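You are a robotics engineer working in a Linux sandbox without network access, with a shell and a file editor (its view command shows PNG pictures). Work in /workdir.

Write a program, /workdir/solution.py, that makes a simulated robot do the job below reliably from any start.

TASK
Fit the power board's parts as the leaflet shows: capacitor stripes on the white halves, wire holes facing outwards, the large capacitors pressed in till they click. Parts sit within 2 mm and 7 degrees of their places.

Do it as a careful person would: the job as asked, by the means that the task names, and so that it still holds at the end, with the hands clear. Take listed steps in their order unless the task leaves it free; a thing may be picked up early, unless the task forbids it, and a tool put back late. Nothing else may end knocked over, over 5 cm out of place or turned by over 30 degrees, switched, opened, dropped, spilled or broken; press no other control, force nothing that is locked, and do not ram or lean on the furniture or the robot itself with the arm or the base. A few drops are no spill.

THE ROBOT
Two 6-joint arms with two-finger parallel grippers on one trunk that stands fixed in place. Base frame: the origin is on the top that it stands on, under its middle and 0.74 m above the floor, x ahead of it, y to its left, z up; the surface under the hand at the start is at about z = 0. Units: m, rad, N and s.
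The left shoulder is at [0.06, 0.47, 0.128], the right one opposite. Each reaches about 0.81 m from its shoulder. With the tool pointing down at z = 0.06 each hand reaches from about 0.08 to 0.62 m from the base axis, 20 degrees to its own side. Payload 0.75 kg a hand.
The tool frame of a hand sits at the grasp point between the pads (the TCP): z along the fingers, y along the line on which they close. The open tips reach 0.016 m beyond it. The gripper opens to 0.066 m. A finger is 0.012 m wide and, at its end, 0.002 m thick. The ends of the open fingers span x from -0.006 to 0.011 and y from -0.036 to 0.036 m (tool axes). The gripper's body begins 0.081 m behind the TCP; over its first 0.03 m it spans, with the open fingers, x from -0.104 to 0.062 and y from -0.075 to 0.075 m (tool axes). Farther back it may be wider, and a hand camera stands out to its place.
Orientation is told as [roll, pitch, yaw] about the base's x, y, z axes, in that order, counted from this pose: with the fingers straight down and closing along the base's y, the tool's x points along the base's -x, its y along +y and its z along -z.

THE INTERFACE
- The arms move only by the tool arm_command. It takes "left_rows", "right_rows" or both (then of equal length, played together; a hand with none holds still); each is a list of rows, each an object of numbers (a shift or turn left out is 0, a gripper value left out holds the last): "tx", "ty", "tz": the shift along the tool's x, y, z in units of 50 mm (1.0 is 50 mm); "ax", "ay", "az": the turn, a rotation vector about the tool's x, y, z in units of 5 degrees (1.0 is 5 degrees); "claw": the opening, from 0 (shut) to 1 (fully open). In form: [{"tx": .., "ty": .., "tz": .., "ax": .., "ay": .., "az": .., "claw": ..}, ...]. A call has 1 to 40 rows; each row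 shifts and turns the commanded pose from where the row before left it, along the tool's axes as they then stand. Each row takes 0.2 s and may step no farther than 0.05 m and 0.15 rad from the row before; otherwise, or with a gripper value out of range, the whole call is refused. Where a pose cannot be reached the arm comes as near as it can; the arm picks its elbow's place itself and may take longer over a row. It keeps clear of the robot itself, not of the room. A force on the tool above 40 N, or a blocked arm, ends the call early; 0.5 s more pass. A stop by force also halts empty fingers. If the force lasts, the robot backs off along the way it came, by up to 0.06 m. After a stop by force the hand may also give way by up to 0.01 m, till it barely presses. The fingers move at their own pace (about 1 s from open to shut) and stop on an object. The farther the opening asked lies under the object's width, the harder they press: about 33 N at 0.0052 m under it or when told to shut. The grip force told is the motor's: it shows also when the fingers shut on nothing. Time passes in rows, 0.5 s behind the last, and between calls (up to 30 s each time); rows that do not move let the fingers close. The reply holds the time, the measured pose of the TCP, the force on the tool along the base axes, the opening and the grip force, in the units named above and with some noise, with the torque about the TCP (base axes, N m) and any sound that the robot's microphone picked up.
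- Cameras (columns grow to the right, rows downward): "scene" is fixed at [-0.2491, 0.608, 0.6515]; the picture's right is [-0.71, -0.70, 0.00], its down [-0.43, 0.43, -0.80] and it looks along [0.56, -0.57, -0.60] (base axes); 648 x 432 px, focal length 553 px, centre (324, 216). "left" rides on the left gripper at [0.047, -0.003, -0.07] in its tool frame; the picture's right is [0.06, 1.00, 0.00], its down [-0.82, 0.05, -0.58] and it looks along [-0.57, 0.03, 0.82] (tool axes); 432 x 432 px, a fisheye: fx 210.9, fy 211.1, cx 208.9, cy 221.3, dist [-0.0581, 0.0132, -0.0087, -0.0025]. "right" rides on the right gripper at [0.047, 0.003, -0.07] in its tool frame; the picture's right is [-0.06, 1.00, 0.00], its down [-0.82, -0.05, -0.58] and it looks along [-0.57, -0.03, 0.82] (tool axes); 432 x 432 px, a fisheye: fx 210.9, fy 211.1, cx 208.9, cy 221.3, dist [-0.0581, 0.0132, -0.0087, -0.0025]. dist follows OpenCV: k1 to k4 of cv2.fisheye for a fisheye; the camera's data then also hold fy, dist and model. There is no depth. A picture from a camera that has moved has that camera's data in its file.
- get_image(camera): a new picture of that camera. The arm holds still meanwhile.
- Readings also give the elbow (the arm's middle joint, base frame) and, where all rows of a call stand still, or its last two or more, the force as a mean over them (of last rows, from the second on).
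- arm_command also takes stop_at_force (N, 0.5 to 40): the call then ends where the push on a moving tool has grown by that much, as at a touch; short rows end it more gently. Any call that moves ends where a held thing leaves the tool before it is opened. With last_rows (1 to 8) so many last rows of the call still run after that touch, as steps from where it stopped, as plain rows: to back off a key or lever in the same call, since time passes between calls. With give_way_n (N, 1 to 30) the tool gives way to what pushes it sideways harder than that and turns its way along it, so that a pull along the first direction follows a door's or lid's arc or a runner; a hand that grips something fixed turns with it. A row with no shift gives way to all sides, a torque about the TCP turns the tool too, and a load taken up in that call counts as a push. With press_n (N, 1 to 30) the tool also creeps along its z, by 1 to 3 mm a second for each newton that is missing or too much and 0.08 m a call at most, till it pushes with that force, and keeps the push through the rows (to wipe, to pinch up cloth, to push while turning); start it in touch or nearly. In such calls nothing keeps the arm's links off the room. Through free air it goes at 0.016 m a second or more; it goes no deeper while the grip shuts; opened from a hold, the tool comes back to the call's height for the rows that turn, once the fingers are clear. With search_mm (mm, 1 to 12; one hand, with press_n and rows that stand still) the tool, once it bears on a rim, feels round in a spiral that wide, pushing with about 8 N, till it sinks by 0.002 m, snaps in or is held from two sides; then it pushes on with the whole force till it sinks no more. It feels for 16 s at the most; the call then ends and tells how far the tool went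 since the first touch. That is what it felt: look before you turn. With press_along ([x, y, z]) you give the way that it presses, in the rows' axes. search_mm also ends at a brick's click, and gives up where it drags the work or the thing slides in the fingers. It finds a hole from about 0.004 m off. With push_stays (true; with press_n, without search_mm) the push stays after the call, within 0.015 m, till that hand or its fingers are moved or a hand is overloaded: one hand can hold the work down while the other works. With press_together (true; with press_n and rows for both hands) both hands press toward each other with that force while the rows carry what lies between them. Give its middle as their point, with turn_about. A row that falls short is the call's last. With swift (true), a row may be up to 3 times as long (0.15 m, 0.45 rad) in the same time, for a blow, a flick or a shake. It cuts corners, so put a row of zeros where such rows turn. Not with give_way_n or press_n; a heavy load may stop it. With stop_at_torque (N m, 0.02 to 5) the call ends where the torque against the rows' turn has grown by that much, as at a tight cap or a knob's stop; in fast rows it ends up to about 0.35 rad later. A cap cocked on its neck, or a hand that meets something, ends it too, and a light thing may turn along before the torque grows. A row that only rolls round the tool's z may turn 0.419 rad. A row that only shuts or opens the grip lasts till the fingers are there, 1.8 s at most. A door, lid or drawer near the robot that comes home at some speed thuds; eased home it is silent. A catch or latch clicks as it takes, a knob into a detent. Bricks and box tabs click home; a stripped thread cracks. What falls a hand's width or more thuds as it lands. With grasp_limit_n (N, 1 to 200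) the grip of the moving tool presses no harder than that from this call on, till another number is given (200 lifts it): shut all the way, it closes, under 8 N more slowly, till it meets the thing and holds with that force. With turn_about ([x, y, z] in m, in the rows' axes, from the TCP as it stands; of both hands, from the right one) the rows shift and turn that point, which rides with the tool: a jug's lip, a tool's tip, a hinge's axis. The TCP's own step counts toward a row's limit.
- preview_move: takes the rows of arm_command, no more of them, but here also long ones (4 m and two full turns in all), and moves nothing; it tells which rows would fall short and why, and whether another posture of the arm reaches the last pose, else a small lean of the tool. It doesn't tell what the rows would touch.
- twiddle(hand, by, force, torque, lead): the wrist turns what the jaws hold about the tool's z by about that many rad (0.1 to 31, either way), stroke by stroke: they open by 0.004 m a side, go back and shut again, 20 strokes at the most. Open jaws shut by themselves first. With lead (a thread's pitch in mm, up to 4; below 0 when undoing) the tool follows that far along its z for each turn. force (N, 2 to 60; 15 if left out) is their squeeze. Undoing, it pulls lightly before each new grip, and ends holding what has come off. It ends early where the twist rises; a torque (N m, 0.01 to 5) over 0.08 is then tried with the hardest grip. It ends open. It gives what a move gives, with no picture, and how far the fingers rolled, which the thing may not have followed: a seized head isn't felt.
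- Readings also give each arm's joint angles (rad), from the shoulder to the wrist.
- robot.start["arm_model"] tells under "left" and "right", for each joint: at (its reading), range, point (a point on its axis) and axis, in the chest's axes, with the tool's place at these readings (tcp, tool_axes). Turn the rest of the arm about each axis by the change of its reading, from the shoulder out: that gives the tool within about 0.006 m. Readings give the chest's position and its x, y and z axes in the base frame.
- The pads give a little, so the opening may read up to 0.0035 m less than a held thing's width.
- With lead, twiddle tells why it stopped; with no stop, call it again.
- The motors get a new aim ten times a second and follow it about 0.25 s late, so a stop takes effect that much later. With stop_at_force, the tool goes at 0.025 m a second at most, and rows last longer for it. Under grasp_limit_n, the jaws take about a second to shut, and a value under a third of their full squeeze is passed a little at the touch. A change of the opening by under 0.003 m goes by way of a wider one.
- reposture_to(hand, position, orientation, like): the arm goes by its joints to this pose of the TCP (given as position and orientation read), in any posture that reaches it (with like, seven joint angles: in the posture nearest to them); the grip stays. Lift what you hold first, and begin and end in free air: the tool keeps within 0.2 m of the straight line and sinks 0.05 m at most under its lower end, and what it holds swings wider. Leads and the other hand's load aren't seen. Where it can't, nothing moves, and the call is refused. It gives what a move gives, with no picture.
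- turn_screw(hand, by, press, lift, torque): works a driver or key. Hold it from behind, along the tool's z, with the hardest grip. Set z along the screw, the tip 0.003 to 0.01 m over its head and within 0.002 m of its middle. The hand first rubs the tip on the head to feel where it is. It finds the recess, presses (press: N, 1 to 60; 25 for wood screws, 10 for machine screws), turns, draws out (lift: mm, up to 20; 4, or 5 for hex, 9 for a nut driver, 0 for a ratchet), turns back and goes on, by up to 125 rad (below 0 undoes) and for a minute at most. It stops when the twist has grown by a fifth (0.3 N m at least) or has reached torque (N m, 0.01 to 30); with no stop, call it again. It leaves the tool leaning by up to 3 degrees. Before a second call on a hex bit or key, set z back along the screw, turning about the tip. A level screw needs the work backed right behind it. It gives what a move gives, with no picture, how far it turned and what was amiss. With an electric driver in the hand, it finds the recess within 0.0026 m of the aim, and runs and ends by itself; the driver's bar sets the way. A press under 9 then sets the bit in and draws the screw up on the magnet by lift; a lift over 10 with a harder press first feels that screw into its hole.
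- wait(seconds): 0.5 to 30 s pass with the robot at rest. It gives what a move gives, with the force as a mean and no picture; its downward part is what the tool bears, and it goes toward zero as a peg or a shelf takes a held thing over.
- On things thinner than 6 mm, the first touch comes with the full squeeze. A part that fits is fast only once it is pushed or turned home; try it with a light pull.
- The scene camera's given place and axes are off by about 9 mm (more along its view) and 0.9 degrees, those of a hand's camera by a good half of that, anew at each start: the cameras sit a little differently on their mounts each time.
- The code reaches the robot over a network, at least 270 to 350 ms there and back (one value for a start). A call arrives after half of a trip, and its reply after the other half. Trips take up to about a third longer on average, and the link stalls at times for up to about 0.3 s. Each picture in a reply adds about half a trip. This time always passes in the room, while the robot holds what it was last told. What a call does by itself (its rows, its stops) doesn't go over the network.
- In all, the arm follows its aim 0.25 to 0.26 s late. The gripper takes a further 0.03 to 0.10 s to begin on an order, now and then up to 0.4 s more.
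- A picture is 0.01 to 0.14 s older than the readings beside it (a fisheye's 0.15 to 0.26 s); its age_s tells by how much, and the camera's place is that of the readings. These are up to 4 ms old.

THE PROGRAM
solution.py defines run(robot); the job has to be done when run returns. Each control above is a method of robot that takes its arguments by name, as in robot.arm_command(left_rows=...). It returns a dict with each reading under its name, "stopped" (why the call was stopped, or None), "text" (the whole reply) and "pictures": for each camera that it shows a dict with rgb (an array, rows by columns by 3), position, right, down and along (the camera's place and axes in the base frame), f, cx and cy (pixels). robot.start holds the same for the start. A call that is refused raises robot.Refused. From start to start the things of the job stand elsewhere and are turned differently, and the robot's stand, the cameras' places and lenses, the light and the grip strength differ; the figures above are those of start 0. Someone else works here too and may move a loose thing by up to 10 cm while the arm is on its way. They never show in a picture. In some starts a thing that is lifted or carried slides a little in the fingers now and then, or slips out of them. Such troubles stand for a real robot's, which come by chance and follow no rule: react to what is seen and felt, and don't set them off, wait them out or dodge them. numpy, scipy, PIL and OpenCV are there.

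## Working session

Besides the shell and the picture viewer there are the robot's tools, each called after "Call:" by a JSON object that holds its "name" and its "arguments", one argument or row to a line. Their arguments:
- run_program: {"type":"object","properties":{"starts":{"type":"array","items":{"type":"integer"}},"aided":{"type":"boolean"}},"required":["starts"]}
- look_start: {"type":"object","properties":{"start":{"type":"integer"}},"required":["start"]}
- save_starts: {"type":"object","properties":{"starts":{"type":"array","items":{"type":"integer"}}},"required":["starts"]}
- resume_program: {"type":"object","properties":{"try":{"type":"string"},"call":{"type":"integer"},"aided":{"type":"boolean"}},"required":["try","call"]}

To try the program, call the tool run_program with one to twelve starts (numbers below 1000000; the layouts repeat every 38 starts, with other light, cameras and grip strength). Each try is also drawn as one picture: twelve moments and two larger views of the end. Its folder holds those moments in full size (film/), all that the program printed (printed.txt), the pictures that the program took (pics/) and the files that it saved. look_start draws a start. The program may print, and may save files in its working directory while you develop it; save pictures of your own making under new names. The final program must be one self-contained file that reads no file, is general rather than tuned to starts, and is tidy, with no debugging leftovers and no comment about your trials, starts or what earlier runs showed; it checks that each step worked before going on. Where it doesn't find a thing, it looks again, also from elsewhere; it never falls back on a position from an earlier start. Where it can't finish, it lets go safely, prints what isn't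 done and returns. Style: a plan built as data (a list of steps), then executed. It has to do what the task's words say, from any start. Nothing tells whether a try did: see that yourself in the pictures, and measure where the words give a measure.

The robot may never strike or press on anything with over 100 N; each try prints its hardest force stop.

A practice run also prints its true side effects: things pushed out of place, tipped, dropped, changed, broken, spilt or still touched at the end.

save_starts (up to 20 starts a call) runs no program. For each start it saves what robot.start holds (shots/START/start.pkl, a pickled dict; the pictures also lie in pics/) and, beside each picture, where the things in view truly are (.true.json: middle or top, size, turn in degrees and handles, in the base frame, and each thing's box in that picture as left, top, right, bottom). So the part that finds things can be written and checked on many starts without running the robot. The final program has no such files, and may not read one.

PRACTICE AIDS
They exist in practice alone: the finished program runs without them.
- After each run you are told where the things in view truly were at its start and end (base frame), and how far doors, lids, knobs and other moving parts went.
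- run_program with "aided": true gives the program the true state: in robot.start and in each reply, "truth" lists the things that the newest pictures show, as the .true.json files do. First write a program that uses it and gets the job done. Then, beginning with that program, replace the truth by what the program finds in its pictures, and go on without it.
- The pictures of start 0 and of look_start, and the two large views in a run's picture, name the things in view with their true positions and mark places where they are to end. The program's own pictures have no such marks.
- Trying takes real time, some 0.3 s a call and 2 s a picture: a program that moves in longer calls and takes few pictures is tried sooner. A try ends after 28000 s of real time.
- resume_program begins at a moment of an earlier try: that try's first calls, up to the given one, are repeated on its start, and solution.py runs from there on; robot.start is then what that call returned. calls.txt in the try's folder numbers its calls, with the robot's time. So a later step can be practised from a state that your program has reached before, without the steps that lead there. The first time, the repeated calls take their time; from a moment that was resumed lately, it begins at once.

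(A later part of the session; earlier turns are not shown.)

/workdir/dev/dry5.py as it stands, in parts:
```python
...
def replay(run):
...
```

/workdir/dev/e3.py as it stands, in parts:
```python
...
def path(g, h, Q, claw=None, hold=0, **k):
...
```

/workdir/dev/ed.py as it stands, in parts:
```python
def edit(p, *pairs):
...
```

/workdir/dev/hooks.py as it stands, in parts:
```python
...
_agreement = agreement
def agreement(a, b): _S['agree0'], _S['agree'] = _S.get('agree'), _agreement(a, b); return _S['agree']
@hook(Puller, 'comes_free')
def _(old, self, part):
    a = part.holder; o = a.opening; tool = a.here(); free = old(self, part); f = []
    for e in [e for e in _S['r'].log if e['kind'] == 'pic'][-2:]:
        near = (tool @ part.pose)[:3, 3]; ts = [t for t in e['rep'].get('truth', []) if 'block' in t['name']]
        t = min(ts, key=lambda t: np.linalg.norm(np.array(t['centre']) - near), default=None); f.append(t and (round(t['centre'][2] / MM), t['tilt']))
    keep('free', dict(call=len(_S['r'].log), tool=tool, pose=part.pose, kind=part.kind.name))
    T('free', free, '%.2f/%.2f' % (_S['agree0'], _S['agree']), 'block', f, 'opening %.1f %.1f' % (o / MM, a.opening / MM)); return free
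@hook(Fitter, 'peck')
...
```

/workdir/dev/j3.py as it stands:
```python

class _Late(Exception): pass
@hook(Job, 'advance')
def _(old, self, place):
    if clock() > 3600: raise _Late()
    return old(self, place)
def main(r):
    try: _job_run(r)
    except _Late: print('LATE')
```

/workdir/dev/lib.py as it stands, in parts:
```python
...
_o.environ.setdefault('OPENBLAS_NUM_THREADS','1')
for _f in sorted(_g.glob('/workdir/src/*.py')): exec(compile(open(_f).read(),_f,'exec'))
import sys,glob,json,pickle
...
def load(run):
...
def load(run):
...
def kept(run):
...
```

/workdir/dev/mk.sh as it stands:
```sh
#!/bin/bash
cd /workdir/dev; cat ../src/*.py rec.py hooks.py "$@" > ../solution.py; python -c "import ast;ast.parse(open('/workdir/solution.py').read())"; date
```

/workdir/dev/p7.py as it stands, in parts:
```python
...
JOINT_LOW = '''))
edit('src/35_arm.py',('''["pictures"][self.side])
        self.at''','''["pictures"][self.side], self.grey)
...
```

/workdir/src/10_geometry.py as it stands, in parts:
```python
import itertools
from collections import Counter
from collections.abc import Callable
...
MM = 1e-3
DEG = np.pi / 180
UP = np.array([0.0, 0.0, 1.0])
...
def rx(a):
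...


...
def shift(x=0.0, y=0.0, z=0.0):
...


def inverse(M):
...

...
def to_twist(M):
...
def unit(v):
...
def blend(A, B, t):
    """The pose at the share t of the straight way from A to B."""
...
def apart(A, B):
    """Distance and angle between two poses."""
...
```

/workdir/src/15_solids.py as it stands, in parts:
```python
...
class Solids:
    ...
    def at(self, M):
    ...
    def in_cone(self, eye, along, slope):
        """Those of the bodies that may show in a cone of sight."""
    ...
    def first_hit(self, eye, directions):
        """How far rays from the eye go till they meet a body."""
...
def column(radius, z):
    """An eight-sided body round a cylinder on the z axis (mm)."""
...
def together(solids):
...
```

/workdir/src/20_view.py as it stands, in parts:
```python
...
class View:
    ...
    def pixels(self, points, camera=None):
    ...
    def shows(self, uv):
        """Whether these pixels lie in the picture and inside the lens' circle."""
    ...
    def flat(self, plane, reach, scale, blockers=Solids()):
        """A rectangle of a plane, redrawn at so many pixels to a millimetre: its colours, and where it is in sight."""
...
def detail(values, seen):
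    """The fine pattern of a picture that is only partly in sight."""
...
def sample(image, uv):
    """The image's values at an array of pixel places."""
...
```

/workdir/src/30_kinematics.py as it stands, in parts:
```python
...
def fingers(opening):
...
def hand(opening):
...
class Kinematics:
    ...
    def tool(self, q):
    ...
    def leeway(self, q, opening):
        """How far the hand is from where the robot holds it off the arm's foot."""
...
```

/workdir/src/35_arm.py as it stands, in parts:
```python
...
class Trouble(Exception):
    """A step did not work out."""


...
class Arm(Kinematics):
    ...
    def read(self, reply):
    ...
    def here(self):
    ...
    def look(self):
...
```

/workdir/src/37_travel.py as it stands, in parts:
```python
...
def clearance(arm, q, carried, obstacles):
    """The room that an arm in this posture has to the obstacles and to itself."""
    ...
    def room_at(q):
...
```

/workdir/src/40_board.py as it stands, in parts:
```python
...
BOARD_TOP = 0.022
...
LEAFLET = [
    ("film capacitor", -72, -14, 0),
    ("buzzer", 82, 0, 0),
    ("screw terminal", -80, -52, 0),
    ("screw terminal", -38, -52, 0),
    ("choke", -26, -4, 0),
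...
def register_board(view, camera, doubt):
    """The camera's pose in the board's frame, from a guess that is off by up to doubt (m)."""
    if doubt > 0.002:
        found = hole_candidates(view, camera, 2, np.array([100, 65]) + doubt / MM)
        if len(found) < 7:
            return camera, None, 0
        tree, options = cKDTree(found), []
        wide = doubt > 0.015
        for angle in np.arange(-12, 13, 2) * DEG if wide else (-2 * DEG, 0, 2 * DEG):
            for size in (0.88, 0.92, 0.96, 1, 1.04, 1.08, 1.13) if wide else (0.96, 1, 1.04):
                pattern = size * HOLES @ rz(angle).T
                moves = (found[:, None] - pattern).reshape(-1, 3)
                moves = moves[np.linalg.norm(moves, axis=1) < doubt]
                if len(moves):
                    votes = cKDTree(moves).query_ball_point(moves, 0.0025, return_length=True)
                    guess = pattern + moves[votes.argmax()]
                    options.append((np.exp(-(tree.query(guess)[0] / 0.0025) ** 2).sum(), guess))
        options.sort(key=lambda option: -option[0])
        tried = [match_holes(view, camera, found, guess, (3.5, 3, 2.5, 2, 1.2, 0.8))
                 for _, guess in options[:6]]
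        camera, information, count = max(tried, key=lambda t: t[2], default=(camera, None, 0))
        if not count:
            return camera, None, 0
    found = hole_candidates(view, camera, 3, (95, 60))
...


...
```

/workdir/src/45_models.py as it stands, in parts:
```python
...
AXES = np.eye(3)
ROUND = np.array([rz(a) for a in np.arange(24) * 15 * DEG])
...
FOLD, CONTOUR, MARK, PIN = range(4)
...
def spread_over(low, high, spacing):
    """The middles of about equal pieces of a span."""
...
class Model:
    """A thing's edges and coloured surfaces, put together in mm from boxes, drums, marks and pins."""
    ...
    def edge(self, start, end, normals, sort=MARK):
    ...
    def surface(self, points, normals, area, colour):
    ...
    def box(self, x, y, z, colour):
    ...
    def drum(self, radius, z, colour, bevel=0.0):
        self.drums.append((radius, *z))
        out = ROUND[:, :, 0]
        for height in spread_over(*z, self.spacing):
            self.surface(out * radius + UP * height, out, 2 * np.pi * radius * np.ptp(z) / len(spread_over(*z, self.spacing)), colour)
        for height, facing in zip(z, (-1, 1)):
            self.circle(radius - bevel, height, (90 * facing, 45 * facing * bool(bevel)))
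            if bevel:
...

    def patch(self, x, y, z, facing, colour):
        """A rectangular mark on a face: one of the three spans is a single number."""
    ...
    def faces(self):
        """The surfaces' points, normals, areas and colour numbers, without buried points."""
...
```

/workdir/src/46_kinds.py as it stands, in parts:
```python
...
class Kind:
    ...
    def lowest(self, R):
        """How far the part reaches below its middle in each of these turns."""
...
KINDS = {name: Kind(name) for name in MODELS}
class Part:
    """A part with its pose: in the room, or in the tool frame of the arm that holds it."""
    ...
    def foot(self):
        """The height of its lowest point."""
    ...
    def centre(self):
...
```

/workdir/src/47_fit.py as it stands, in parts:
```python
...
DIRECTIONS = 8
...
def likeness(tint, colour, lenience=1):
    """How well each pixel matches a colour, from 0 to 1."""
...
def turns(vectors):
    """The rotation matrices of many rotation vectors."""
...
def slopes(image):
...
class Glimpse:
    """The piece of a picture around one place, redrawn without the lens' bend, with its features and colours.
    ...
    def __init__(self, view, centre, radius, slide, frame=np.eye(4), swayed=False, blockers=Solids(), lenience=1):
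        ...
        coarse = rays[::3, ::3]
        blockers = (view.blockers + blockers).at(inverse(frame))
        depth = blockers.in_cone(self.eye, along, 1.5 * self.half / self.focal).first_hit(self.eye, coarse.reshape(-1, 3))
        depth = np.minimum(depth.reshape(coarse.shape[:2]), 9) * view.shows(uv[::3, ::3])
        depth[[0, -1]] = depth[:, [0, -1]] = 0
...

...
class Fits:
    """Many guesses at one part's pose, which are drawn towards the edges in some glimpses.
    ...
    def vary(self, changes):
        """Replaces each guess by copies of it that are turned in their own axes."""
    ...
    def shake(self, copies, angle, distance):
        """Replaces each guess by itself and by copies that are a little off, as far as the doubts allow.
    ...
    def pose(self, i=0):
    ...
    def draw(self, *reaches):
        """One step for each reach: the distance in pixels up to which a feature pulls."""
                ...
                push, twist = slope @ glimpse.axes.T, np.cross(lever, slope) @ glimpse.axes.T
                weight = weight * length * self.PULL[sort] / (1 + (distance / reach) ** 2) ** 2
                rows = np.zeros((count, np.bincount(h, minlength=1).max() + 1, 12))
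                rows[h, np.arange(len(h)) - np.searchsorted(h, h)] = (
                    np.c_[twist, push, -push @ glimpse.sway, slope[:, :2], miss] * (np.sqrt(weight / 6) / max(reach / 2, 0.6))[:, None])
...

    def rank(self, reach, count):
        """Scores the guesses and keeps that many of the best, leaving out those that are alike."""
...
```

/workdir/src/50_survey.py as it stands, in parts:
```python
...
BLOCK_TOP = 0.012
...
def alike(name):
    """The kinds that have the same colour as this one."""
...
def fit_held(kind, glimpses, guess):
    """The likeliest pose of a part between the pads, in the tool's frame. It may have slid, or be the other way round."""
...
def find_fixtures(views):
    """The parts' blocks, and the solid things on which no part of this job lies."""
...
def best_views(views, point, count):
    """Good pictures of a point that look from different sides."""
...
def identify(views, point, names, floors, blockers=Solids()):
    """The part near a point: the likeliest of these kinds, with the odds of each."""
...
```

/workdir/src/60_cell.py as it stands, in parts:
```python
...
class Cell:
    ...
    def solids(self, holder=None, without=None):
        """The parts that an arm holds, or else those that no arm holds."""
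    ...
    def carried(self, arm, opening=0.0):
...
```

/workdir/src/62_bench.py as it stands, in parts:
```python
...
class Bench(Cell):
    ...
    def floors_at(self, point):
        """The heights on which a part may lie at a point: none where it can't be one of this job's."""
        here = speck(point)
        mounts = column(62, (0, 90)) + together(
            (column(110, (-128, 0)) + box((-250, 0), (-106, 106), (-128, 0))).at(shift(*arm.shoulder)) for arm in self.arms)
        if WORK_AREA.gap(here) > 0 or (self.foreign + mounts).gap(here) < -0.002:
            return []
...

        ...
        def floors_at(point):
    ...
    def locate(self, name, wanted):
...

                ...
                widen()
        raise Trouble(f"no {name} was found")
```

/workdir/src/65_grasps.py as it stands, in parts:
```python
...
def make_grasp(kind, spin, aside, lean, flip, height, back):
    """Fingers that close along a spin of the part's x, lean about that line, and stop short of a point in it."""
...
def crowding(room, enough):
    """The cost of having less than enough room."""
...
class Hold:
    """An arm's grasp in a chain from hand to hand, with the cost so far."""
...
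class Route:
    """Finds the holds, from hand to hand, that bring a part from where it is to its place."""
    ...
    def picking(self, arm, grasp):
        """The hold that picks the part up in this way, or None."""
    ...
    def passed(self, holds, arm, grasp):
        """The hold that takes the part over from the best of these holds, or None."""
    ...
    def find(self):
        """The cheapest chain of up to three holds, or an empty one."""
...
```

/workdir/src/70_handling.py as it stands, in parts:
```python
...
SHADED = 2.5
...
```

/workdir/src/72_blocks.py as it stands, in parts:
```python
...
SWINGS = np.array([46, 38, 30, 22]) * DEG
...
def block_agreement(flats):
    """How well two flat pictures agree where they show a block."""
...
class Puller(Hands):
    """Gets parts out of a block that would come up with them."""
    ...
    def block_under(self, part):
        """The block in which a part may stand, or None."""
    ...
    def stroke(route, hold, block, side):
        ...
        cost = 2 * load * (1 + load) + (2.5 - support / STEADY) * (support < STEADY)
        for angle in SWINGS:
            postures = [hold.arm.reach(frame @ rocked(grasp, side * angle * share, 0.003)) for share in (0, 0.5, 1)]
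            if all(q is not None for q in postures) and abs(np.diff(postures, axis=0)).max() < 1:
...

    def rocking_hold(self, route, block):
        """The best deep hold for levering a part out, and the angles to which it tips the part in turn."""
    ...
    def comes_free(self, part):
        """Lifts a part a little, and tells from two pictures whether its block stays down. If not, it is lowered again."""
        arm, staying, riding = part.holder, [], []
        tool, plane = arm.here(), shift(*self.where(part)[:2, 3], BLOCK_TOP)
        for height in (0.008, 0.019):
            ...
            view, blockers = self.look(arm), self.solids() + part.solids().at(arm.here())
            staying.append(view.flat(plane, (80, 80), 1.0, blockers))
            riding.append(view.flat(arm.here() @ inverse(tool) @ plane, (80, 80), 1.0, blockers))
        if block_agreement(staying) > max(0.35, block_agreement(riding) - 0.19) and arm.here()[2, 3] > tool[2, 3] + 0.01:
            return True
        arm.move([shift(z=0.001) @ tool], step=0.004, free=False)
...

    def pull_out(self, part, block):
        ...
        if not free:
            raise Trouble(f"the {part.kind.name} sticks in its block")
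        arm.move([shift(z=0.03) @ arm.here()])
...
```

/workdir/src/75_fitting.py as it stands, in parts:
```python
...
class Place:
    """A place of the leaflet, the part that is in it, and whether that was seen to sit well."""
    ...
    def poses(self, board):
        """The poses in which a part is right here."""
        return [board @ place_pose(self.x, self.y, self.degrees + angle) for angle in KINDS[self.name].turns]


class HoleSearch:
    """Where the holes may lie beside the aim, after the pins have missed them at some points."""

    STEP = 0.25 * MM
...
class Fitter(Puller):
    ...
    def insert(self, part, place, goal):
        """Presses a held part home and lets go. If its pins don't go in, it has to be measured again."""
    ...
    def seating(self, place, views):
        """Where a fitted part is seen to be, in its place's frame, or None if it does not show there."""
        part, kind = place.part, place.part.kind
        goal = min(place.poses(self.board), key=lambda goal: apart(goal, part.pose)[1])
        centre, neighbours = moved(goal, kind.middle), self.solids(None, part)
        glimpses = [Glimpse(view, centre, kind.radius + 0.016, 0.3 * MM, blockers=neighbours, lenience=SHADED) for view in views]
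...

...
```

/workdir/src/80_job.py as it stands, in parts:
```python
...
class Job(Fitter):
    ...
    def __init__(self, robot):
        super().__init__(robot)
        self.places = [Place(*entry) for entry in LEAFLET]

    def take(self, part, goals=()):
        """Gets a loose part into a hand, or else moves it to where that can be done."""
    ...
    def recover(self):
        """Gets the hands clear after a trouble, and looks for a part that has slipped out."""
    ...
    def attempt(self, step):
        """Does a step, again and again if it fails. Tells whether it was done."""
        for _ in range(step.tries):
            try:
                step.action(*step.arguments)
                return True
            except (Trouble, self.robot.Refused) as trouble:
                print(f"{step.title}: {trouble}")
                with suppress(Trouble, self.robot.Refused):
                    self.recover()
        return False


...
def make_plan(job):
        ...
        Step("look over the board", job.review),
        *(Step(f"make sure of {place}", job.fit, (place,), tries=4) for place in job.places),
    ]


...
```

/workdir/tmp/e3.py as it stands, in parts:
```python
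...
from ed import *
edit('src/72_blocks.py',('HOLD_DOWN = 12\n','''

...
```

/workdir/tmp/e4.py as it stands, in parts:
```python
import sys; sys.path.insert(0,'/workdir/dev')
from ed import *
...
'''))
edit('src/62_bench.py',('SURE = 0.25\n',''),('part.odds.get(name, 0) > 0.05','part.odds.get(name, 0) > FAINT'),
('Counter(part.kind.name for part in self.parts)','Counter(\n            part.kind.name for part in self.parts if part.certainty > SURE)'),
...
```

```bash
cd /workdir; cat dev/ed.py; cat > tmp/e1.py <<'EOF'
import sys; sys.path.insert(0,'/workdir/dev')
from ed import *
edit('src/72_blocks.py',
('''        """Lifts a part a little, and tells from two pictures whether its block stays down. If not, it is lowered again."""
        arm, staying, riding = part.holder, [], []
''','''        """Lifts a part a little, and tells from two pictures whether its block stays. If not, it is lowered again."""
        arm, flats = part.holder, []
'''),
('''            staying.append(view.flat(plane, (80, 80), 1.0, blockers))
            riding.append(view.flat(arm.here() @ inverse(tool) @ plane, (80, 80), 1.0, blockers))
        if block_agreement(staying) > max(0.35, block_agreement(riding) - 0.19) and arm.here()[2, 3] > tool[2, 3] + 0.01:
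''','''            planes = (blend(np.eye(4), arm.here() @ inverse(tool), share) @ plane for share in (0, 0.5, 1))
            flats.append([view.flat(M, (80, 80), 1.0, blockers) for M in planes])
        staying, trailing, riding = map(block_agreement, zip(*flats))
        if staying > max(0.43, trailing - 0.05, riding - 0.19) and arm.here()[2, 3] > tool[2, 3] + 0.01:
'''),
('raise Trouble(f"the {part.kind.name} sticks in its block")','raise Setback(f"the {part.kind.name} sticks in its block")'))
edit('src/35_arm.py',
('''    """A step did not work out."""
''','''    """A step did not work out. That uses up so many of its tries."""
    tries = 1


class Setback(Trouble):
    """A step did not work out, though it went through many ways."""
    tries = 3
'''))
edit('src/62_bench.py',('raise Trouble(f"no {name} was found")','raise Setback(f"no {name} was found")'))
edit('src/80_job.py',
('''        for _ in range(step.tries):
            try:
                step.action(*step.arguments)
                return True
            except (Trouble, self.robot.Refused) as trouble:
                print(f"{step.title}: {trouble}")
                with suppress(Trouble, self.robot.Refused):
                    self.recover()
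        return False
''','''        tries = step.tries
        while tries > 0:
            try:
                step.action(*step.arguments)
                return True
            except self.mishaps as mishap:
                print(f"{step.title}: {mishap}")
                tries -= getattr(mishap, "tries", 1)
                with suppress(*self.mishaps):
                    self.recover()
        return False
'''),
('''        self.places = [Place(*entry) for entry in LEAFLET]
''','''        self.places = [Place(*entry) for entry in LEAFLET]
        self.mishaps = (Trouble, robot.Refused, ValueError, IndexError, cv2.error)
'''),
('tries=4) for place','tries=3) for place'))
edit('dev/hooks.py',
("def agreement(a, b): _S['agree0'], _S['agree'] = _S.get('agree'), _agreement(a, b); return _S['agree']","def agreement(a, b): _S['agree'] = _S.get('agree', [])[-2:] + [_agreement(a, b)]; return _S['agree'][-1]"),
("'%.2f/%.2f' % (_S['agree0'], _S['agree'])","'%.2f/%.2f/%.2f' % tuple(_S['agree'])"))
EOF
python tmp/e1.py; cat src/*.py > tmp/all.py; awk 'length>120{print FILENAME":"FNR": "length": "$0}' src/*.py | cut -c1-220; python - <<'EOF'
import ast,re,collections
s=open('/workdir/tmp/all.py').read(); t=ast.parse(s)
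words=collections.Counter(re.findall(r'[A-Za-z_]\w*',s))
for n in ast.walk(t):
    names=[]
    if isinstance(n,(ast.FunctionDef,ast.ClassDef)): names=[n.name]+([a.arg for a in n.args.args] if isinstance(n,ast.FunctionDef) else [])
    elif isinstance(n,ast.Name) and isinstance(n.ctx,ast.Store): names=[n.id]
    elif isinstance(n,ast.Attribute) and isinstance(n.ctx,ast.Store): names=[n.attr]
    elif isinstance(n,ast.alias): names=[n.asname or n.name]
    for x in names:
        if words[x]<2: print('unused',x,n.lineno)
for f in ast.walk(t):
    if isinstance(f,ast.FunctionDef):
        st={n.id for n in ast.walk(f) if isinstance(n,ast.Name) and isinstance(n.ctx,ast.Store)}|{a.arg for a in f.args.args}
        ld={n.id for n in ast.walk(f) if isinstance(n,ast.Name) and isinstance(n.ctx,ast.Load)}
        u=st-ld-{'_','self'}
        if u: print('local',f.name,u)
stored={n.attr for n in ast.walk(t) if isinstance(n,ast.Attribute) and isinstance(n.ctx,ast.Store)}; loaded={n.attr for n in ast.walk(t) if isinstance(n,ast.Attribute) and isinstance(n.ctx,ast.Load)}
print(stored-loaded)
EOF
```

```text
def edit(p, *pairs):
    p='/workdir/'+p; s=open(p).read()
    for a,b in pairs:
        assert s.count(a)==1,(p,a[:80],s.count(a)); s=s.replace(a,b)
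    open(p,'w').write(s)
def between(p, a, b, new):
    p='/workdir/'+p; s=open(p).read(); assert s.count(a)==1,(a,s.count(a)); i=s.index(a); j=s.index(b,i) if b else len(s)
    open(p,'w').write(s[:i]+new+s[j:])
src/20_view.py:80: 124:         return sample(self.clear, (self.pixels(points) - 1.5) / 4) * way[..., 2] ** 4 / squared ** 3 * (squared < 0.42 ** 2)
src/20_view.py:88: 121:         depth = (self.blockers + blockers).first_hit(self.pose[:3, 3], unit(ways).reshape(-1, 3)).reshape(ways.shape[:2])
src/30_kinematics.py:122: 121:         """Like joints, but only well within the joints' ranges, and clear of straight postures and of the arm's foot."""
src/35_arm.py:140: 125:         """Presses a frame on the tool straight down with a force (N), and in no other way. With none, it just stays down."""
src/37_travel.py:6: 127: BEYOND = box((300, 900), (548, 900), (0, 125)) + box((560, 900), (580, 900), (0, 350)) + box((200, 900), (-900, -470), (0, 80))
src/37_travel.py:25: 124:     return all(room_at(way[i]) > min(room, first + 0.15 * room * i, last + 0.15 * room * (len(way) - 1 - i)) for i in order)
src/45_models.py:81: 126:                 self.edge(*(corner + AXES[c] * end for end in spans[c]), (AXES[a] * (2 * i - 1), AXES[b] * (2 * j - 1)), FOLD)
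src/45_models.py:93: 134:             self.surface(out * radius + UP * height, out, 2 * np.pi * radius * np.ptp(z) / len(spread_over(*z, self.spacing)), colour)
src/45_models.py:100: 123:                 self.surface(out[::1 if r > 5 else 3] * r + UP * height, UP * facing, 2 * np.pi * r * self.spacing, colour)
src/45_models.py:216: 125:     model = Model(4).box((-20.1, 20.1), (-17.1, 17.1), (0, 21.8), "blue").box((-13.4, 13.4), (-15, 15), (21.8, 27.9), "blue")
src/45_models.py:217: 124:     return model.patch((-10.9, 10.9), (-12.4, 12.4), 27.9, 1, "label").patch((-19.3, -15), (-13.4, 13.4), 21.8, 1, "yellow")
src/45_models.py:226: 127:     "power relay": Model().box((-6.4, 6.4), (-14.5, 14.5), (0, 24.8), "cream").patch((-5.1, 5.1), (9, 12.6), 24.8, 1, "black"),
src/47_fit.py:73: 124:         self.matches = np.stack([telling * likeness(tint, colour, lenience) + likeness(tint, colour, max(lenience, 1.5)) - 1
src/47_fit.py:77: 122:         depth = blockers.in_cone(self.eye, along, 1.5 * self.half / self.focal).first_hit(self.eye, coarse.reshape(-1, 3))
src/47_fit.py:123: 125:         return h, X, uv[h, n], normal, sector + DIRECTIONS * (sorts == PIN), lengths[n] * short * self.focal / X[:, 2], sorts
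src/47_fit.py:188: 127:         steps = np.random.default_rng(0).normal(size=spread.shape) * spread * (np.arange(count * copies) % copies > 0)[:, None]
src/47_fit.py:193: 123:         self.R, self.centre, self.strayed = turns(steps[:, :3]) @ self.R, self.centre + steps[:, 3:6], self.strayed + steps
src/47_fit.py:219: 136:             places = (np.rint(np.vstack([uv, spots])).astype(int) + rim) @ steps + np.r_[lookup, colour + 2 * DIRECTIONS] * maps[0].size
src/47_fit.py:243: 136:                     np.c_[twist, push, -push @ glimpse.sway, slope[:, :2], miss] * (np.sqrt(weight / 6) / max(reach / 2, 0.6))[:, None])
src/47_fit.py:260: 121:             shown, edges = shown + np.bincount(h, length * found, len(score)), edges + np.bincount(h, length, len(score))
src/50_survey.py:9: 124: FLAT = np.array([spin @ R for R in (AXES, rx(np.pi), *(r(a * DEG) for r in (rx, ry) for a in (90, -90))) for spin in ROUND])
src/50_survey.py:12: 124: HOLDER = (box((-120, 120), (-72, 72), (-22, 0.5)) + box((-120, -98), (-72, 72), (0, 6)) + box((98, 120), (-72, 72), (0, 6)))
src/50_survey.py:47: 126:     heights = [floor + kind.lowest(R) for floor in floors] + [np.full(len(upright), floor + kind.middle[2]) for floor in sunk]
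src/50_survey.py:58: 136:     aslant = Fits(kind, glimpses, R, centre * [1, 1, 0] + (min(floors) + kind.lowest(R))[:, None] * UP, [0.5] * 3 + [0.01, 0.01, 0.004])
src/50_survey.py:67: 122:     """The likeliest pose of a part between the pads, in the tool's frame. It may have slid, or be the other way round."""
src/50_survey.py:74: 122:         fits.vary(ways).draw(4, 3, 2).rank(1.5, 3).shake(14, 0.07, (0.001, 0.001, 0.0035)).draw(5, 3, 2, 1.5).rank(1.2, 2)
src/50_survey.py:112: 131:         dy, dx = (np.clip(g, -0.05, 0.05) * cv2.erode(self.seen.astype(np.float32), np.ones((5, 5))) * pale for g in slopes(light))
src/50_survey.py:120: 125:             scores.append(sum(cv2.filter2D(g, -1, k, borderType=cv2.BORDER_CONSTANT) for g, k in ((dx, front), (dy, sides))))
src/50_survey.py:180: 123:     glimpses = [Glimpse(view, point, 0.046, MM, blockers=blockers, lenience=1 + (floors == [BOARD_TOP])) for view in views]
src/50_survey.py:189: 130:     """All that may be one of the wanted parts (a count for each kind). If too few show by their colours, all odd spots are tried.
src/60_cell.py:56: 133:         cramped = opening and min(clearance(arm, arm.at, self.carried(arm, opening), obstacles), arm.leeway(arm.at, opening)) < 0.003
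src/62_bench.py:113: 124:             (column(110, (-128, 0)) + box((-250, 0), (-106, 106), (-128, 0))).at(shift(*arm.shoulder)) for arm in self.arms)
src/62_bench.py:149: 123:         self.parts = [part for part in self.parts if not (part.loose and part.kind.name in names and covered(part.centre))]
src/62_bench.py:180: 121:         """A loose part of a kind of which so many are left: one on the board, else the leftmost. It looks ever wider."""
src/65_grasps.py:101: 126:         cost += 2 * sum(distance < 0.03 and angle < 25 * DEG for distance, angle in (apart(M, tool) for M in self.cell.tried))
src/65_grasps.py:109: 128:                 options.append(Hold(cost + penalty + crowding(firm, 0.003) + crowding(loose, 0.003), arm, grasp, None, opening))
src/65_grasps.py:168: 122:                 holds = [self.passed(holds[:60], arm, grasp) for arm in self.cell.arms for grasp in grasps if grasp.plain]
src/70_handling.py:48: 125:         glimpse = Glimpse(self.look(arm), centre, kind.radius + 0.02, 0.1 * MM, blockers=self.solids(None, part), lenience=2)
src/70_handling.py:51: 122:         fits.scan(disc(reach, 0.001) @ glimpse.axes.T, 8).draw(3, 2).shake(4, 0.04, 0.001).draw(2, 1.5, 1.2, 1).rank(1, 1)
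src/70_handling.py:147: 131:             glimpses.append(Glimpse(self.look(taker), part.centre, kind.radius + 0.022, 0.15 * MM, giver.here(), True, lenience=2))
src/72_blocks.py:45: 123:     return agreement(*(np.stack([detail(tint[..., 0], seen), 3 * detail(tint[..., 1], seen)]) * pink for tint in patterns))
src/72_blocks.py:57: 126:         return [way for kind, point, way in self.rockings if kind is part.kind and np.linalg.norm(point - part.centre) < 0.05]
src/72_blocks.py:76: 124:                 if min(clearance(hold.arm, q, hand(grasp.width), route.fixed + route.others) for q in postures[1:]) > 0.001:
src/72_blocks.py:85: 124:             holds = (route.picking(arm, make_grasp(kind, *grip, lean, flip, deepest + up, 0.0)) for up in (0, 0.002, 0.004))
src/72_blocks.py:105: 125:         tools = [shift(z=up) @ frame @ rocked(hold.grasp, angle * share, 0.003) for share in (0, 0.5, 1) for up in (0, 0.02)]
src/75_fitting.py:69: 122:         """Tries points round a held part's place till its pins go in. It gives up if the part has slid in the fingers."""
src/75_fitting.py:104: 129:         glimpses = [Glimpse(view, centre, kind.radius + 0.016, 0.3 * MM, blockers=neighbours, lenience=SHADED) for view in views]
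src/75_fitting.py:105: 143:         fits = Fits(kind, glimpses, [goal[:3, :3]] * 4, centre + np.arange(4)[:, None] * 0.002 * UP, [0.08, 0.08, 0.05, 0.0015, 0.0015, 0.003])
src/75_fitting.py:111: 125:         return min((inverse(right) @ fits.pose() for right in place.poses(self.board)), key=lambda M: apart(M, np.eye(4))[1])
src/75_fitting.py:125: 121:         """Looks whether a part sits well. It is pressed if it stands high, and counts as loose again if it is astray."""
src/75_fitting.py:135: 130:                 place.done, place.part.pose = True, min(place.poses(self.board), key=lambda goal: apart(goal, place.part.pose)[1])
unused __add__ 112
unused __getitem__ 115
unused __str__ 2657
local register_board {'information'}
set()
```

```bash
cd /workdir; rm -rf bak/src_2345; cp -r src bak/src_2345; cat > tmp/e2.py <<'EOF'
import sys; sys.path.insert(0,'/workdir/dev')
from ed import *
edit('src/10_geometry.py',('import itertools\n','''"""Fits the power board's parts as the leaflet shows.

The board's own holes calibrate both arms. The hand cameras then find the parts by fitting models of them to the
pictures. Each part is picked up, passed from hand to hand till it points pins down, measured in the fingers, felt
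into its holes, pressed home and looked at. make_plan lists the steps, and run carries them out.
"""
import itertools
'''))
edit('src/20_view.py',
('''        return sample(self.clear, (self.pixels(points) - 1.5) / 4) * way[..., 2] ** 4 / squared ** 3 * (squared < 0.42 ** 2)
''','''        clear = sample(self.clear, (self.pixels(points) - 1.5) / 4)
        return clear * way[..., 2] ** 4 / squared ** 3 * (squared < 0.42 ** 2)
'''),
('''        depth = (self.blockers + blockers).first_hit(self.pose[:3, 3], unit(ways).reshape(-1, 3)).reshape(ways.shape[:2])
        free = cv2.erode(np.float32(depth > np.linalg.norm(ways, axis=-1) - 0.003), np.ones((3, 3)))
''','''        depth = (self.blockers + blockers).first_hit(self.pose[:3, 3], unit(ways).reshape(-1, 3))
        free = np.float32(depth.reshape(ways.shape[:2]) > np.linalg.norm(ways, axis=-1) - 0.003)
        free = cv2.erode(free, np.ones((3, 3)))
'''))
edit('src/30_kinematics.py',("and clear of straight postures and of the arm's foot.","clear of straight postures and the arm's foot."))
edit('src/35_arm.py',("Presses a frame on the tool straight down with a force (N), and in no other way. With none, it just stays down.","Presses a frame on the tool straight down with a force (N). With none, it just stays down."))
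edit('src/37_travel.py',
("BEYOND = box((300, 900), (548, 900), (0, 125)) + box((560, 900), (580, 900), (0, 350)) + box((200, 900), (-900, -470), (0, 80))",
 "BEYOND = (box((300, 900), (548, 900), (0, 125)) + box((560, 900), (580, 900), (0, 350))\n          + box((200, 900), (-900, -470), (0, 80)))"),
("    return all(room_at(way[i]) > min(room, first + 0.15 * room * i, last + 0.15 * room * (len(way) - 1 - i)) for i in order)",
 "    return all(room_at(way[i]) > min(room, first + 0.15 * room * i, last + 0.15 * room * (len(way) - 1 - i))\n               for i in order)"))
edit('src/40_board.py',('''        camera, information, count = max(tried,''','''        camera, _, count = max(tried,'''))
edit('src/45_models.py',
('''                self.edge(*(corner + AXES[c] * end for end in spans[c]), (AXES[a] * (2 * i - 1), AXES[b] * (2 * j - 1)), FOLD)
''','''                normals = AXES[a] * (2 * i - 1), AXES[b] * (2 * j - 1)
                self.edge(*(corner + AXES[c] * end for end in spans[c]), normals, FOLD)
'''),
('''        out = ROUND[:, :, 0]
        for height in spread_over(*z, self.spacing):
            self.surface(out * radius + UP * height, out, 2 * np.pi * radius * np.ptp(z) / len(spread_over(*z, self.spacing)), colour)
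''','''        out, heights = ROUND[:, :, 0], spread_over(*z, self.spacing)
        for height in heights:
            self.surface(out * radius + UP * height, out, 2 * np.pi * radius * np.ptp(z) / len(heights), colour)
'''),
('''                self.surface(out[::1 if r > 5 else 3] * r + UP * height, UP * facing, 2 * np.pi * r * self.spacing, colour)
''','''                ring = out[::1 if r > 5 else 3] * r + UP * height
                self.surface(ring, UP * facing, 2 * np.pi * r * self.spacing, colour)
'''),
('''    model = Model(4).box((-20.1, 20.1), (-17.1, 17.1), (0, 21.8), "blue").box((-13.4, 13.4), (-15, 15), (21.8, 27.9), "blue")
    return model.patch((-10.9, 10.9), (-12.4, 12.4), 27.9, 1, "label").patch((-19.3, -15), (-13.4, 13.4), 21.8, 1, "yellow")
''','''    model = Model(4).box((-20.1, 20.1), (-17.1, 17.1), (0, 21.8), "blue")
    model.box((-13.4, 13.4), (-15, 15), (21.8, 27.9), "blue").patch((-10.9, 10.9), (-12.4, 12.4), 27.9, 1, "label")
    return model.patch((-19.3, -15), (-13.4, 13.4), 21.8, 1, "yellow")


def relay():
    model = Model().box((-6.4, 6.4), (-14.5, 14.5), (0, 24.8), "cream")
    return model.patch((-5.1, 5.1), (9, 12.6), 24.8, 1, "black")
'''),
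('''Model().box((-6.4, 6.4), (-14.5, 14.5), (0, 24.8), "cream").patch((-5.1, 5.1), (9, 12.6), 24.8, 1, "black"),''','relay(),'))
edit('src/47_fit.py',
('''        self.matches = np.stack([telling * likeness(tint, colour, lenience) + likeness(tint, colour, max(lenience, 1.5)) - 1
''','''        wide = max(lenience, 1.5)
        self.matches = np.stack([telling * likeness(tint, colour, lenience) + likeness(tint, colour, wide) - 1
'''),
('''        blockers = (view.blockers + blockers).at(inverse(frame))
        depth = blockers.in_cone(self.eye, along, 1.5 * self.half / self.focal).first_hit(self.eye, coarse.reshape(-1, 3))
''','''        blockers = (view.blockers + blockers).at(inverse(frame)).in_cone(self.eye, along, 1.5 * self.half / self.focal)
        depth = blockers.first_hit(self.eye, coarse.reshape(-1, 3))
'''),
('''        return h, X, uv[h, n], normal, sector + DIRECTIONS * (sorts == PIN), lengths[n] * short * self.focal / X[:, 2], sorts
''','''        lookup = sector + DIRECTIONS * (sorts == PIN)
        return h, X, uv[h, n], normal, lookup, lengths[n] * short * self.focal / X[:, 2], sorts
'''),
('''        steps = np.random.default_rng(0).normal(size=spread.shape) * spread * (np.arange(count * copies) % copies > 0)[:, None]
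''','''        steps = np.random.default_rng(0).normal(size=spread.shape) * spread
        steps[::copies] = 0
'''),
('''        self.R, self.centre, self.strayed = turns(steps[:, :3]) @ self.R, self.centre + steps[:, 3:6], self.strayed + steps
''','''        self.R, self.centre = turns(steps[:, :3]) @ self.R, self.centre + steps[:, 3:6]
        self.strayed = self.strayed + steps
'''),
('''            places = (np.rint(np.vstack([uv, spots])).astype(int) + rim) @ steps + np.r_[lookup, colour + 2 * DIRECTIONS] * maps[0].size
''','''            places = (np.rint(np.vstack([uv, spots])).astype(int) + rim) @ steps
            places += np.r_[lookup, colour + 2 * DIRECTIONS] * maps[0].size
'''),
('''                weight = weight * length * self.PULL[sort] / (1 + (distance / reach) ** 2) ** 2
''','''                weight = weight * length * self.PULL[sort] / (1 + (distance / reach) ** 2) ** 2
                weight = np.sqrt(weight / 6) / max(reach / 2, 0.6)
'''),
('''miss] * (np.sqrt(weight / 6) / max(reach / 2, 0.6))[:, None])''','''miss] * weight[:, None])'''),
('''            shown, edges = shown + np.bincount(h, length * found, len(score)), edges + np.bincount(h, length, len(score))
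''','''            shown = shown + np.bincount(h, length * found, len(score))
            edges = edges + np.bincount(h, length, len(score))
'''))
edit('src/50_survey.py',
('''FLAT = np.array([spin @ R for R in (AXES, rx(np.pi), *(r(a * DEG) for r in (rx, ry) for a in (90, -90))) for spin in ROUND])''',
'''FLAT = np.array([spin @ R for R in (AXES, rx(np.pi), *(r(a * DEG) for r in (rx, ry) for a in (90, -90)))
                 for spin in ROUND])'''),
('''HOLDER = (box((-120, 120), (-72, 72), (-22, 0.5)) + box((-120, -98)''','''HOLDER = (box((-120, 120), (-72, 72), (-22, 0.5))
          + box((-120, -98)'''),
('''    heights = [floor + kind.lowest(R) for floor in floors] + [np.full(len(upright), floor + kind.middle[2]) for floor in sunk]
''','''    heights = [floor + kind.lowest(R) for floor in floors]
    heights += [np.full(len(upright), floor + kind.middle[2]) for floor in sunk]
'''),
('''    aslant = Fits(kind, glimpses, R, centre * [1, 1, 0] + (min(floors) + kind.lowest(R))[:, None] * UP, [0.5] * 3 + [0.01, 0.01, 0.004])
''','''    heights = min(floors) + kind.lowest(R)
    aslant = Fits(kind, glimpses, R, centre * [1, 1, 0] + heights[:, None] * UP, [0.5, 0.5, 0.5, 0.01, 0.01, 0.004])
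'''),
("It may have slid, or be the other way round.","It may have slid, or be reversed."),
('''        fits.vary(ways).draw(4, 3, 2).rank(1.5, 3).shake(14,''','''        fits.vary(ways).draw(4, 3, 2).rank(1.5, 3)
        fits.shake(14,'''),
('''        dy, dx = (np.clip(g, -0.05, 0.05) * cv2.erode(self.seen.astype(np.float32), np.ones((5, 5))) * pale for g in slopes(light))
''','''        seen = cv2.erode(self.seen.astype(np.float32), np.ones((5, 5)))
        dy, dx = (np.clip(g, -0.05, 0.05) * seen * pale for g in slopes(light))
'''),
('''borderType=cv2.BORDER_CONSTANT) for g, k in ((dx, front), (dy, sides))))''','''borderType=cv2.BORDER_CONSTANT)
                              for g, k in ((dx, front), (dy, sides))))'''),
('''    glimpses = [Glimpse(view, point, 0.046, MM, blockers=blockers, lenience=1 + (floors == [BOARD_TOP])) for view in views]
''','''    lenience = 2 if floors == [BOARD_TOP] else 1
    glimpses = [Glimpse(view, point, 0.046, MM, blockers=blockers, lenience=lenience) for view in views]
'''),
('''(a count for each kind). If too few show by their colours, all odd spots are tried.

    floors_at tells the heights on which a part may lie at a point. No part reaches into what is solid.
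''','''(a count for each kind).

    If too few show by their colours, all odd spots are tried. floors_at tells the heights on which a part may lie
    at a point. No part reaches into what is solid.
'''))
edit('src/60_cell.py',
('''        cramped = opening and min(clearance(arm, arm.at, self.carried(arm, opening), obstacles), arm.leeway(arm.at, opening)) < 0.003
''','''        cramped = opening and min(clearance(arm, arm.at, self.carried(arm, opening), obstacles),
                                  arm.leeway(arm.at, opening)) < 0.003
'''))
edit('src/62_bench.py',
('''        mounts = column(62, (0, 90)) + together(
            (column(110, (-128, 0)) + box((-250, 0), (-106, 106), (-128, 0))).at(shift(*arm.shoulder)) for arm in self.arms)
''','''        plate = column(110, (-128, 0)) + box((-250, 0), (-106, 106), (-128, 0))
        mounts = column(62, (0, 90)) + together(plate.at(shift(*arm.shoulder)) for arm in self.arms)
'''),
('''        self.parts = [part for part in self.parts if not (part.loose''','''        self.parts = [part for part in self.parts
                      if not (part.loose'''),
("one on the board, else the leftmost. It looks ever wider.","one on the board, else the leftmost. Looks ever wider."))
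edit('src/65_grasps.py',
('''        cost += 2 * sum(distance < 0.03 and angle < 25 * DEG for distance, angle in (apart(M, tool) for M in self.cell.tried))
''','''        tried = (apart(M, tool) for M in self.cell.tried)
        cost += 2 * sum(distance < 0.03 and angle < 25 * DEG for distance, angle in tried)
'''),
('''                options.append(Hold(cost + penalty + crowding(firm, 0.003) + crowding(loose, 0.003), arm, grasp, None, opening))
''','''                total = cost + penalty + crowding(firm, 0.003) + crowding(loose, 0.003)
                options.append(Hold(total, arm, grasp, None, opening))
'''),
('''                holds = [self.passed(holds[:60], arm, grasp) for arm in self.cell.arms for grasp in grasps if grasp.plain]
''','''                holds = [self.passed(holds[:60], arm, grasp)
                         for arm in self.cell.arms for grasp in grasps if grasp.plain]
'''))
edit('src/70_handling.py',
('''        glimpse = Glimpse(self.look(arm), centre, kind.radius + 0.02, 0.1 * MM, blockers=self.solids(None, part), lenience=2)
''','''        view, neighbours = self.look(arm), self.solids(None, part)
        glimpse = Glimpse(view, centre, kind.radius + 0.02, 0.1 * MM, blockers=neighbours, lenience=2)
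'''),
('''.draw(3, 2).shake(4, 0.04, 0.001).draw(2, 1.5, 1.2, 1).rank(1, 1)''','''.draw(3, 2)
        fits.shake(4, 0.04, 0.001).draw(2, 1.5, 1.2, 1).rank(1, 1)'''),
('''            glimpses.append(Glimpse(self.look(taker), part.centre, kind.radius + 0.022, 0.15 * MM, giver.here(), True, lenience=2))
''','''            view = self.look(taker)
            glimpses.append(Glimpse(view, part.centre, kind.radius + 0.022, 0.15 * MM, giver.here(), True, lenience=2))
'''))
edit('src/72_blocks.py',
('''    return agreement(*(np.stack([detail(tint[..., 0], seen), 3 * detail(tint[..., 1], seen)]) * pink for tint in patterns))
''','''    a, b = (np.stack([detail(tint[..., 0], seen), 3 * detail(tint[..., 1], seen)]) for tint in patterns)
    return agreement(a * pink, b * pink)
'''),
('''        return [way for kind, point, way in self.rockings if kind''','''        return [way for kind, point, way in self.rockings
                if kind'''),
('''        for angle in SWINGS:
''','''        obstacles = route.fixed + route.others
        for angle in SWINGS:
'''),
('hand(grasp.width), route.fixed + route.others) for q','hand(grasp.width), obstacles) for q'),
('''            holds = (route.picking(arm, make_grasp(kind, *grip, lean, flip, deepest + up, 0.0)) for up in (0, 0.002, 0.004))
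            if hold := next(filter(None, holds), None):
''','''            grasps = (make_grasp(kind, *grip, lean, flip, deepest + up, 0.0) for up in (0, 0.002, 0.004))
            if hold := next(filter(None, (route.picking(arm, grasp) for grasp in grasps)), None):
'''),
('''0.003) for share in (0, 0.5, 1) for up in (0, 0.02)]''','''0.003)
                 for share in (0, 0.5, 1) for up in (0, 0.02)]'''))
edit('src/75_fitting.py',
("It gives up if the part has slid in the fingers.","It gives up if the part has slid."),
('''        part, kind = place.part, place.part.kind
        goal = min(place.poses(self.board), key=lambda goal: apart(goal, part.pose)[1])
''','''        part, kind = place.part, place.part.kind
        goal = place.nearest(self.board, part.pose)
'''),
('''        glimpses = [Glimpse(view, centre, kind.radius + 0.016, 0.3 * MM, blockers=neighbours, lenience=SHADED) for view in views]
        fits = Fits(kind, glimpses, [goal[:3, :3]] * 4, centre + np.arange(4)[:, None] * 0.002 * UP, [0.08, 0.08, 0.05, 0.0015, 0.0015, 0.003])
''','''        glimpses = [Glimpse(view, centre, kind.radius + 0.016, 0.3 * MM, blockers=neighbours, lenience=SHADED)
                    for view in views]
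        centres = centre + np.arange(4)[:, None] * 0.002 * UP
        fits = Fits(kind, glimpses, [goal[:3, :3]] * 4, centres, [0.08, 0.08, 0.05, 0.0015, 0.0015, 0.003])
'''),
('''        return min((inverse(right) @ fits.pose() for right in place.poses(self.board)), key=lambda M: apart(M, np.eye(4))[1])
''','''        return inverse(place.nearest(self.board, fits.pose())) @ fits.pose()
'''),
("It is pressed if it stands high, and counts as loose again if it is astray.","It is pressed if it stands high, and counts as loose if it is astray."),
('''min(place.poses(self.board), key=lambda goal: apart(goal, place.part.pose)[1])''','''place.nearest(self.board, place.part.pose)'''),
('''for angle in KINDS[self.name].turns]
''','''for angle in KINDS[self.name].turns]

    def nearest(self, board, M):
        """The right pose that is turned most like this one."""
        return min(self.poses(board), key=lambda right: apart(right, M)[1])
'''))
EOF
python tmp/e2.py; awk 'length>120{print FILENAME":"FNR": "length": "$0}' src/*.py | cut -c1-200; cat src/*.py > tmp/all.py; python -c "
import re;s=open('/workdir/tmp/all.py').read();compile(s,'a','exec');print(len(s.split('\n')), [m.start() for m in re.finditer(r'\n{4,}',s)], len(re.findall(r'[^\n]\n\n# ---',s)))"; cat dev/dry5.py dev/dry6.py
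```

```text
2987 [18887, 39636] 1
from dry import *
def replay(run):
    L=pickle.load(open(f'/workdir/runs/{run}/log.pkl','rb')); job=Job(Fake(L['start']))
    for a in job.arms: a.set_errors(L['extra']['errors'][a.side]); a.at=a.aim=job.parking(a)
    sc=[p for w,c,p in L['extra']['kept'] if w=='scene'][0]
    job.calibration=Calibration(job.arms,L['extra']['board'])
    C=sc['fixtures']; job.corners=C
    job.blocks=together(prism(c[:4]/MM,c[4:8]/MM) for c in C[3:-3] if abs(c[:,2].max()-0.012)<1e-4); job.foreign=together(prism(c[:4]/MM,c[4:8]/MM) for c in C[3:-3] if abs(c[:,2].max()-0.012)>1e-4)
    job.move_board(job.board)
    for n,P,odds in sc['parts']: p=Part(KINDS[n],P); p.odds=odds; job.parts.append(p)
    return job
if __name__=='__main__':
    job=replay('025_start2')
    for c in job.corners: print((c[:4,:2]/MM).round().tolist(),c[:,2].max())
    for p in job.parts: print(p.kind.name,(p.centre/MM).round(),round(p.certainty,2))
    print([t for t in truth(2) if 'block' in t['name'] or 'holder' in t['name']])
from dry5 import *
for s in sys.argv[1:]:
    job=replay(s)
    for p in job.parts:
        if p.kind.name=="heat sink" and s=="025_start4" and p.centre[1]<-0.2: p.pose=pose(rz(6*DEG),(0.277,-0.236,0.012))
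    if s=="024_start35": job.parts=[p for p in job.parts if np.linalg.norm(p.centre[:2]-(0.405,-0.184))>0.03]+[Part(KINDS["heat sink"],pose(rz(-29*DEG),(0.394,-0.188,0.012)))]
    if s in ("025_start4","024_start35"):
        job.parts=[p for p in job.parts if p.kind.name=="heat sink" and p.centre[1]<-0.15 and p.centre[0]<0.5]
        for pl in job.places[:11]: o=Part(KINDS[pl.name],pl.poses(job.board)[0]); o.fitted=True; job.parts.append(o)
    for p in [p for p in job.parts if p.loose]:
        b=job.block_under(p)
        if not b: continue
        t0=time.process_time()
        route=Route(job,p)
        try: h,an=job.rocking_hold(route,b)
        except Trouble as e: print(s,p.kind.name,e); continue
        a=h.arm; rest=p.pose; tool=route.rest@h.grasp.pose; a.at=a.reach(tool); a.opening=h.grasp.width
        p.holder=a; p.pose=inverse(tool)@rest; frame=straightened(tool@inverse(h.grasp.pose),h.grasp.width); out=[]
        for ang in an[:2]:
            side,sup=brink(b,frame,h.grasp,ang)
            M=(job.steadying(h,b,frame,ang)+[None])[0]; w=None
            if M is not None:
                o=job.other(a); w=find_way(o,o.reach(LIFTED@M),0.0,hand(0.066),job.scenery()+job.body(a))
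            out.append('%d sup %.0f %s'%(round(ang/DEG),sup/MM,'' if sup>STEADY else 'NONE' if M is None else '%s t%.0f %s'%(((M@FINGERTIPS)[:3,3]/MM).round(),tilt_of(M)/DEG,bool(w))))
        print(s,p.kind.name,(rest[:2,3]/MM).round(),a.side,' | '.join(out),'cpu %.1f'%(time.process_time()-t0),flush=True)
        p.holder=None; p.pose=rest; a.at=job.parking(a); a.opening=0.066
```

```bash
cd /workdir; cat > dev/build.py <<'EOF'
import glob,re,sys
s=''.join(open(f).read() for f in sorted(glob.glob('/workdir/src/*.py')))
s=re.sub(r'\n+(# -{20,} )',r'\n\n\n\1',s); s=re.sub(r'\n{4,}','\n\n\n',s); s=re.sub(r'(# -{20,} .*)\n+',r'\1\n\n',s)
open(sys.argv[1],'w').write(s.rstrip()+'\n')
EOF
cd dev; cat > eq.py <<'EOF'
import sys,hashlib
src=open('lib.py').read().replace("'/workdir/src/*.py'","'%s/*.py'"%sys.argv[1])
import types; lib=types.ModuleType('lib'); sys.modules['lib']=lib; exec(src,lib.__dict__)
from dry5 import *
L,K,V,items=kept('030_start57'); job=replay('030_start57'); n=0
for what,t,kind,make in items:
    if what=='examine' and n<3:
        n+=1; f=make(); p=identify([g.view for g in f.glimpses],f.centre[0],alike(kind),[0.0,BLOCK_TOP]); print(p.kind.name,p.pose[:3].round(6).ravel(),p.odds)
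    if what=='held' and t<500:
        f=make(); print(fit_held(f.kind,f.glimpses,f.pose()).score)
views=[v for v in V if 90<v.read['clock']<174]
b,fo=find_fixtures(views); print(b.corners.sum(),fo.corners.sum())
for pl in job.places:
    pl.part=Part(KINDS[pl.name],pl.poses(job.board)[-1]); s=job.seating(pl,best_views(V[-6:],pl.part.centre,2)); print(None if s is None else to_twist(s).round(6)*1e3)
for p in job.parts[:4]:
    pl=[q for q in job.places if q.name==p.kind.name][0]; print([h.cost for h in Route(job,p,pl.poses(job.board)).find()],job.floors_at(p.centre))
for p in job.parts:
    if b:=job.block_under(p): h,a=job.rocking_hold(Route(job,p),b); print(h.cost,a)
print([float(k.model.faces[0].sum()+k.model.faces[2].sum()+k.model.edges[0].sum()+k.model.edges[2].sum()) for k in KINDS.values()])
EOF
(python eq.py /workdir/src > ../tmp/new.txt 2>&1 & python eq.py /workdir/bak/src_2345 > ../tmp/old.txt 2>&1; wait); diff ../tmp/old.txt ../tmp/new.txt && echo SAME; wc -l ../tmp/new.txt; tail -8 ../tmp/new.txt | cut -c1-150
cat > t9.py <<'EOF'
from lib import *
class A:
    def __init__(s,views): s.views=iter(views); s.tools=iter([v.arm.tool(v.joints) for v in views]); s.t=None
    def here(s): return s.t
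    def move(s,*a,**k): s.t=next(s.tools,s.t)
for run in ('030_start57','030_start42'):
    L,K,V=load(run)
    for p in [p for w,c,p in L['extra']['kept'] if w=='free']:
        views=[v for v in V if v.call<=p['call']][-2:]; a=A(views); a.t=p['tool']; part=Part(KINDS[p['kind']],p['pose']); part.holder=a
        j=Puller.__new__(Puller); j.parts=[part]; j.look=lambda arm: next(arm.views); print(j.comes_free(part),end=' ')
    print()
EOF
python t9.py; sed -i 's/class _Late(Exception)/class _Late(BaseException)/; s/3600/3400/' j3.py; bash mk.sh j3.py
```

```text
SAME
27 ../tmp/new.txt
[-4.66   3.142 -1.669 -0.402  0.449  1.164]
[np.float64(0.2192757967859303)] [0.0, 0.012]
[np.float64(0.1747493492958262)] [0.0]
[np.float64(0.6668005609011652), np.float64(4.058133894234499)] [0.0]
[np.float64(0.6666865901357053)] [0.0, 0.012]
0.6903576623982459 [np.float64(0.8028514559173916), np.float64(-0.8028514559173916)]
0.4673824545545323 [np.float64(-0.8028514559173916), np.float64(0.8028514559173916)]
[4789.47998046875, 3254.9140625, 4758.52001953125, 6367.677734375, 6200.6181640625, 7753.359375, 15437.81640625, 26085.078125, 17150.943359375]
False True True 
True False False False False False False False False False False False True 
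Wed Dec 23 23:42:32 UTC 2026
```

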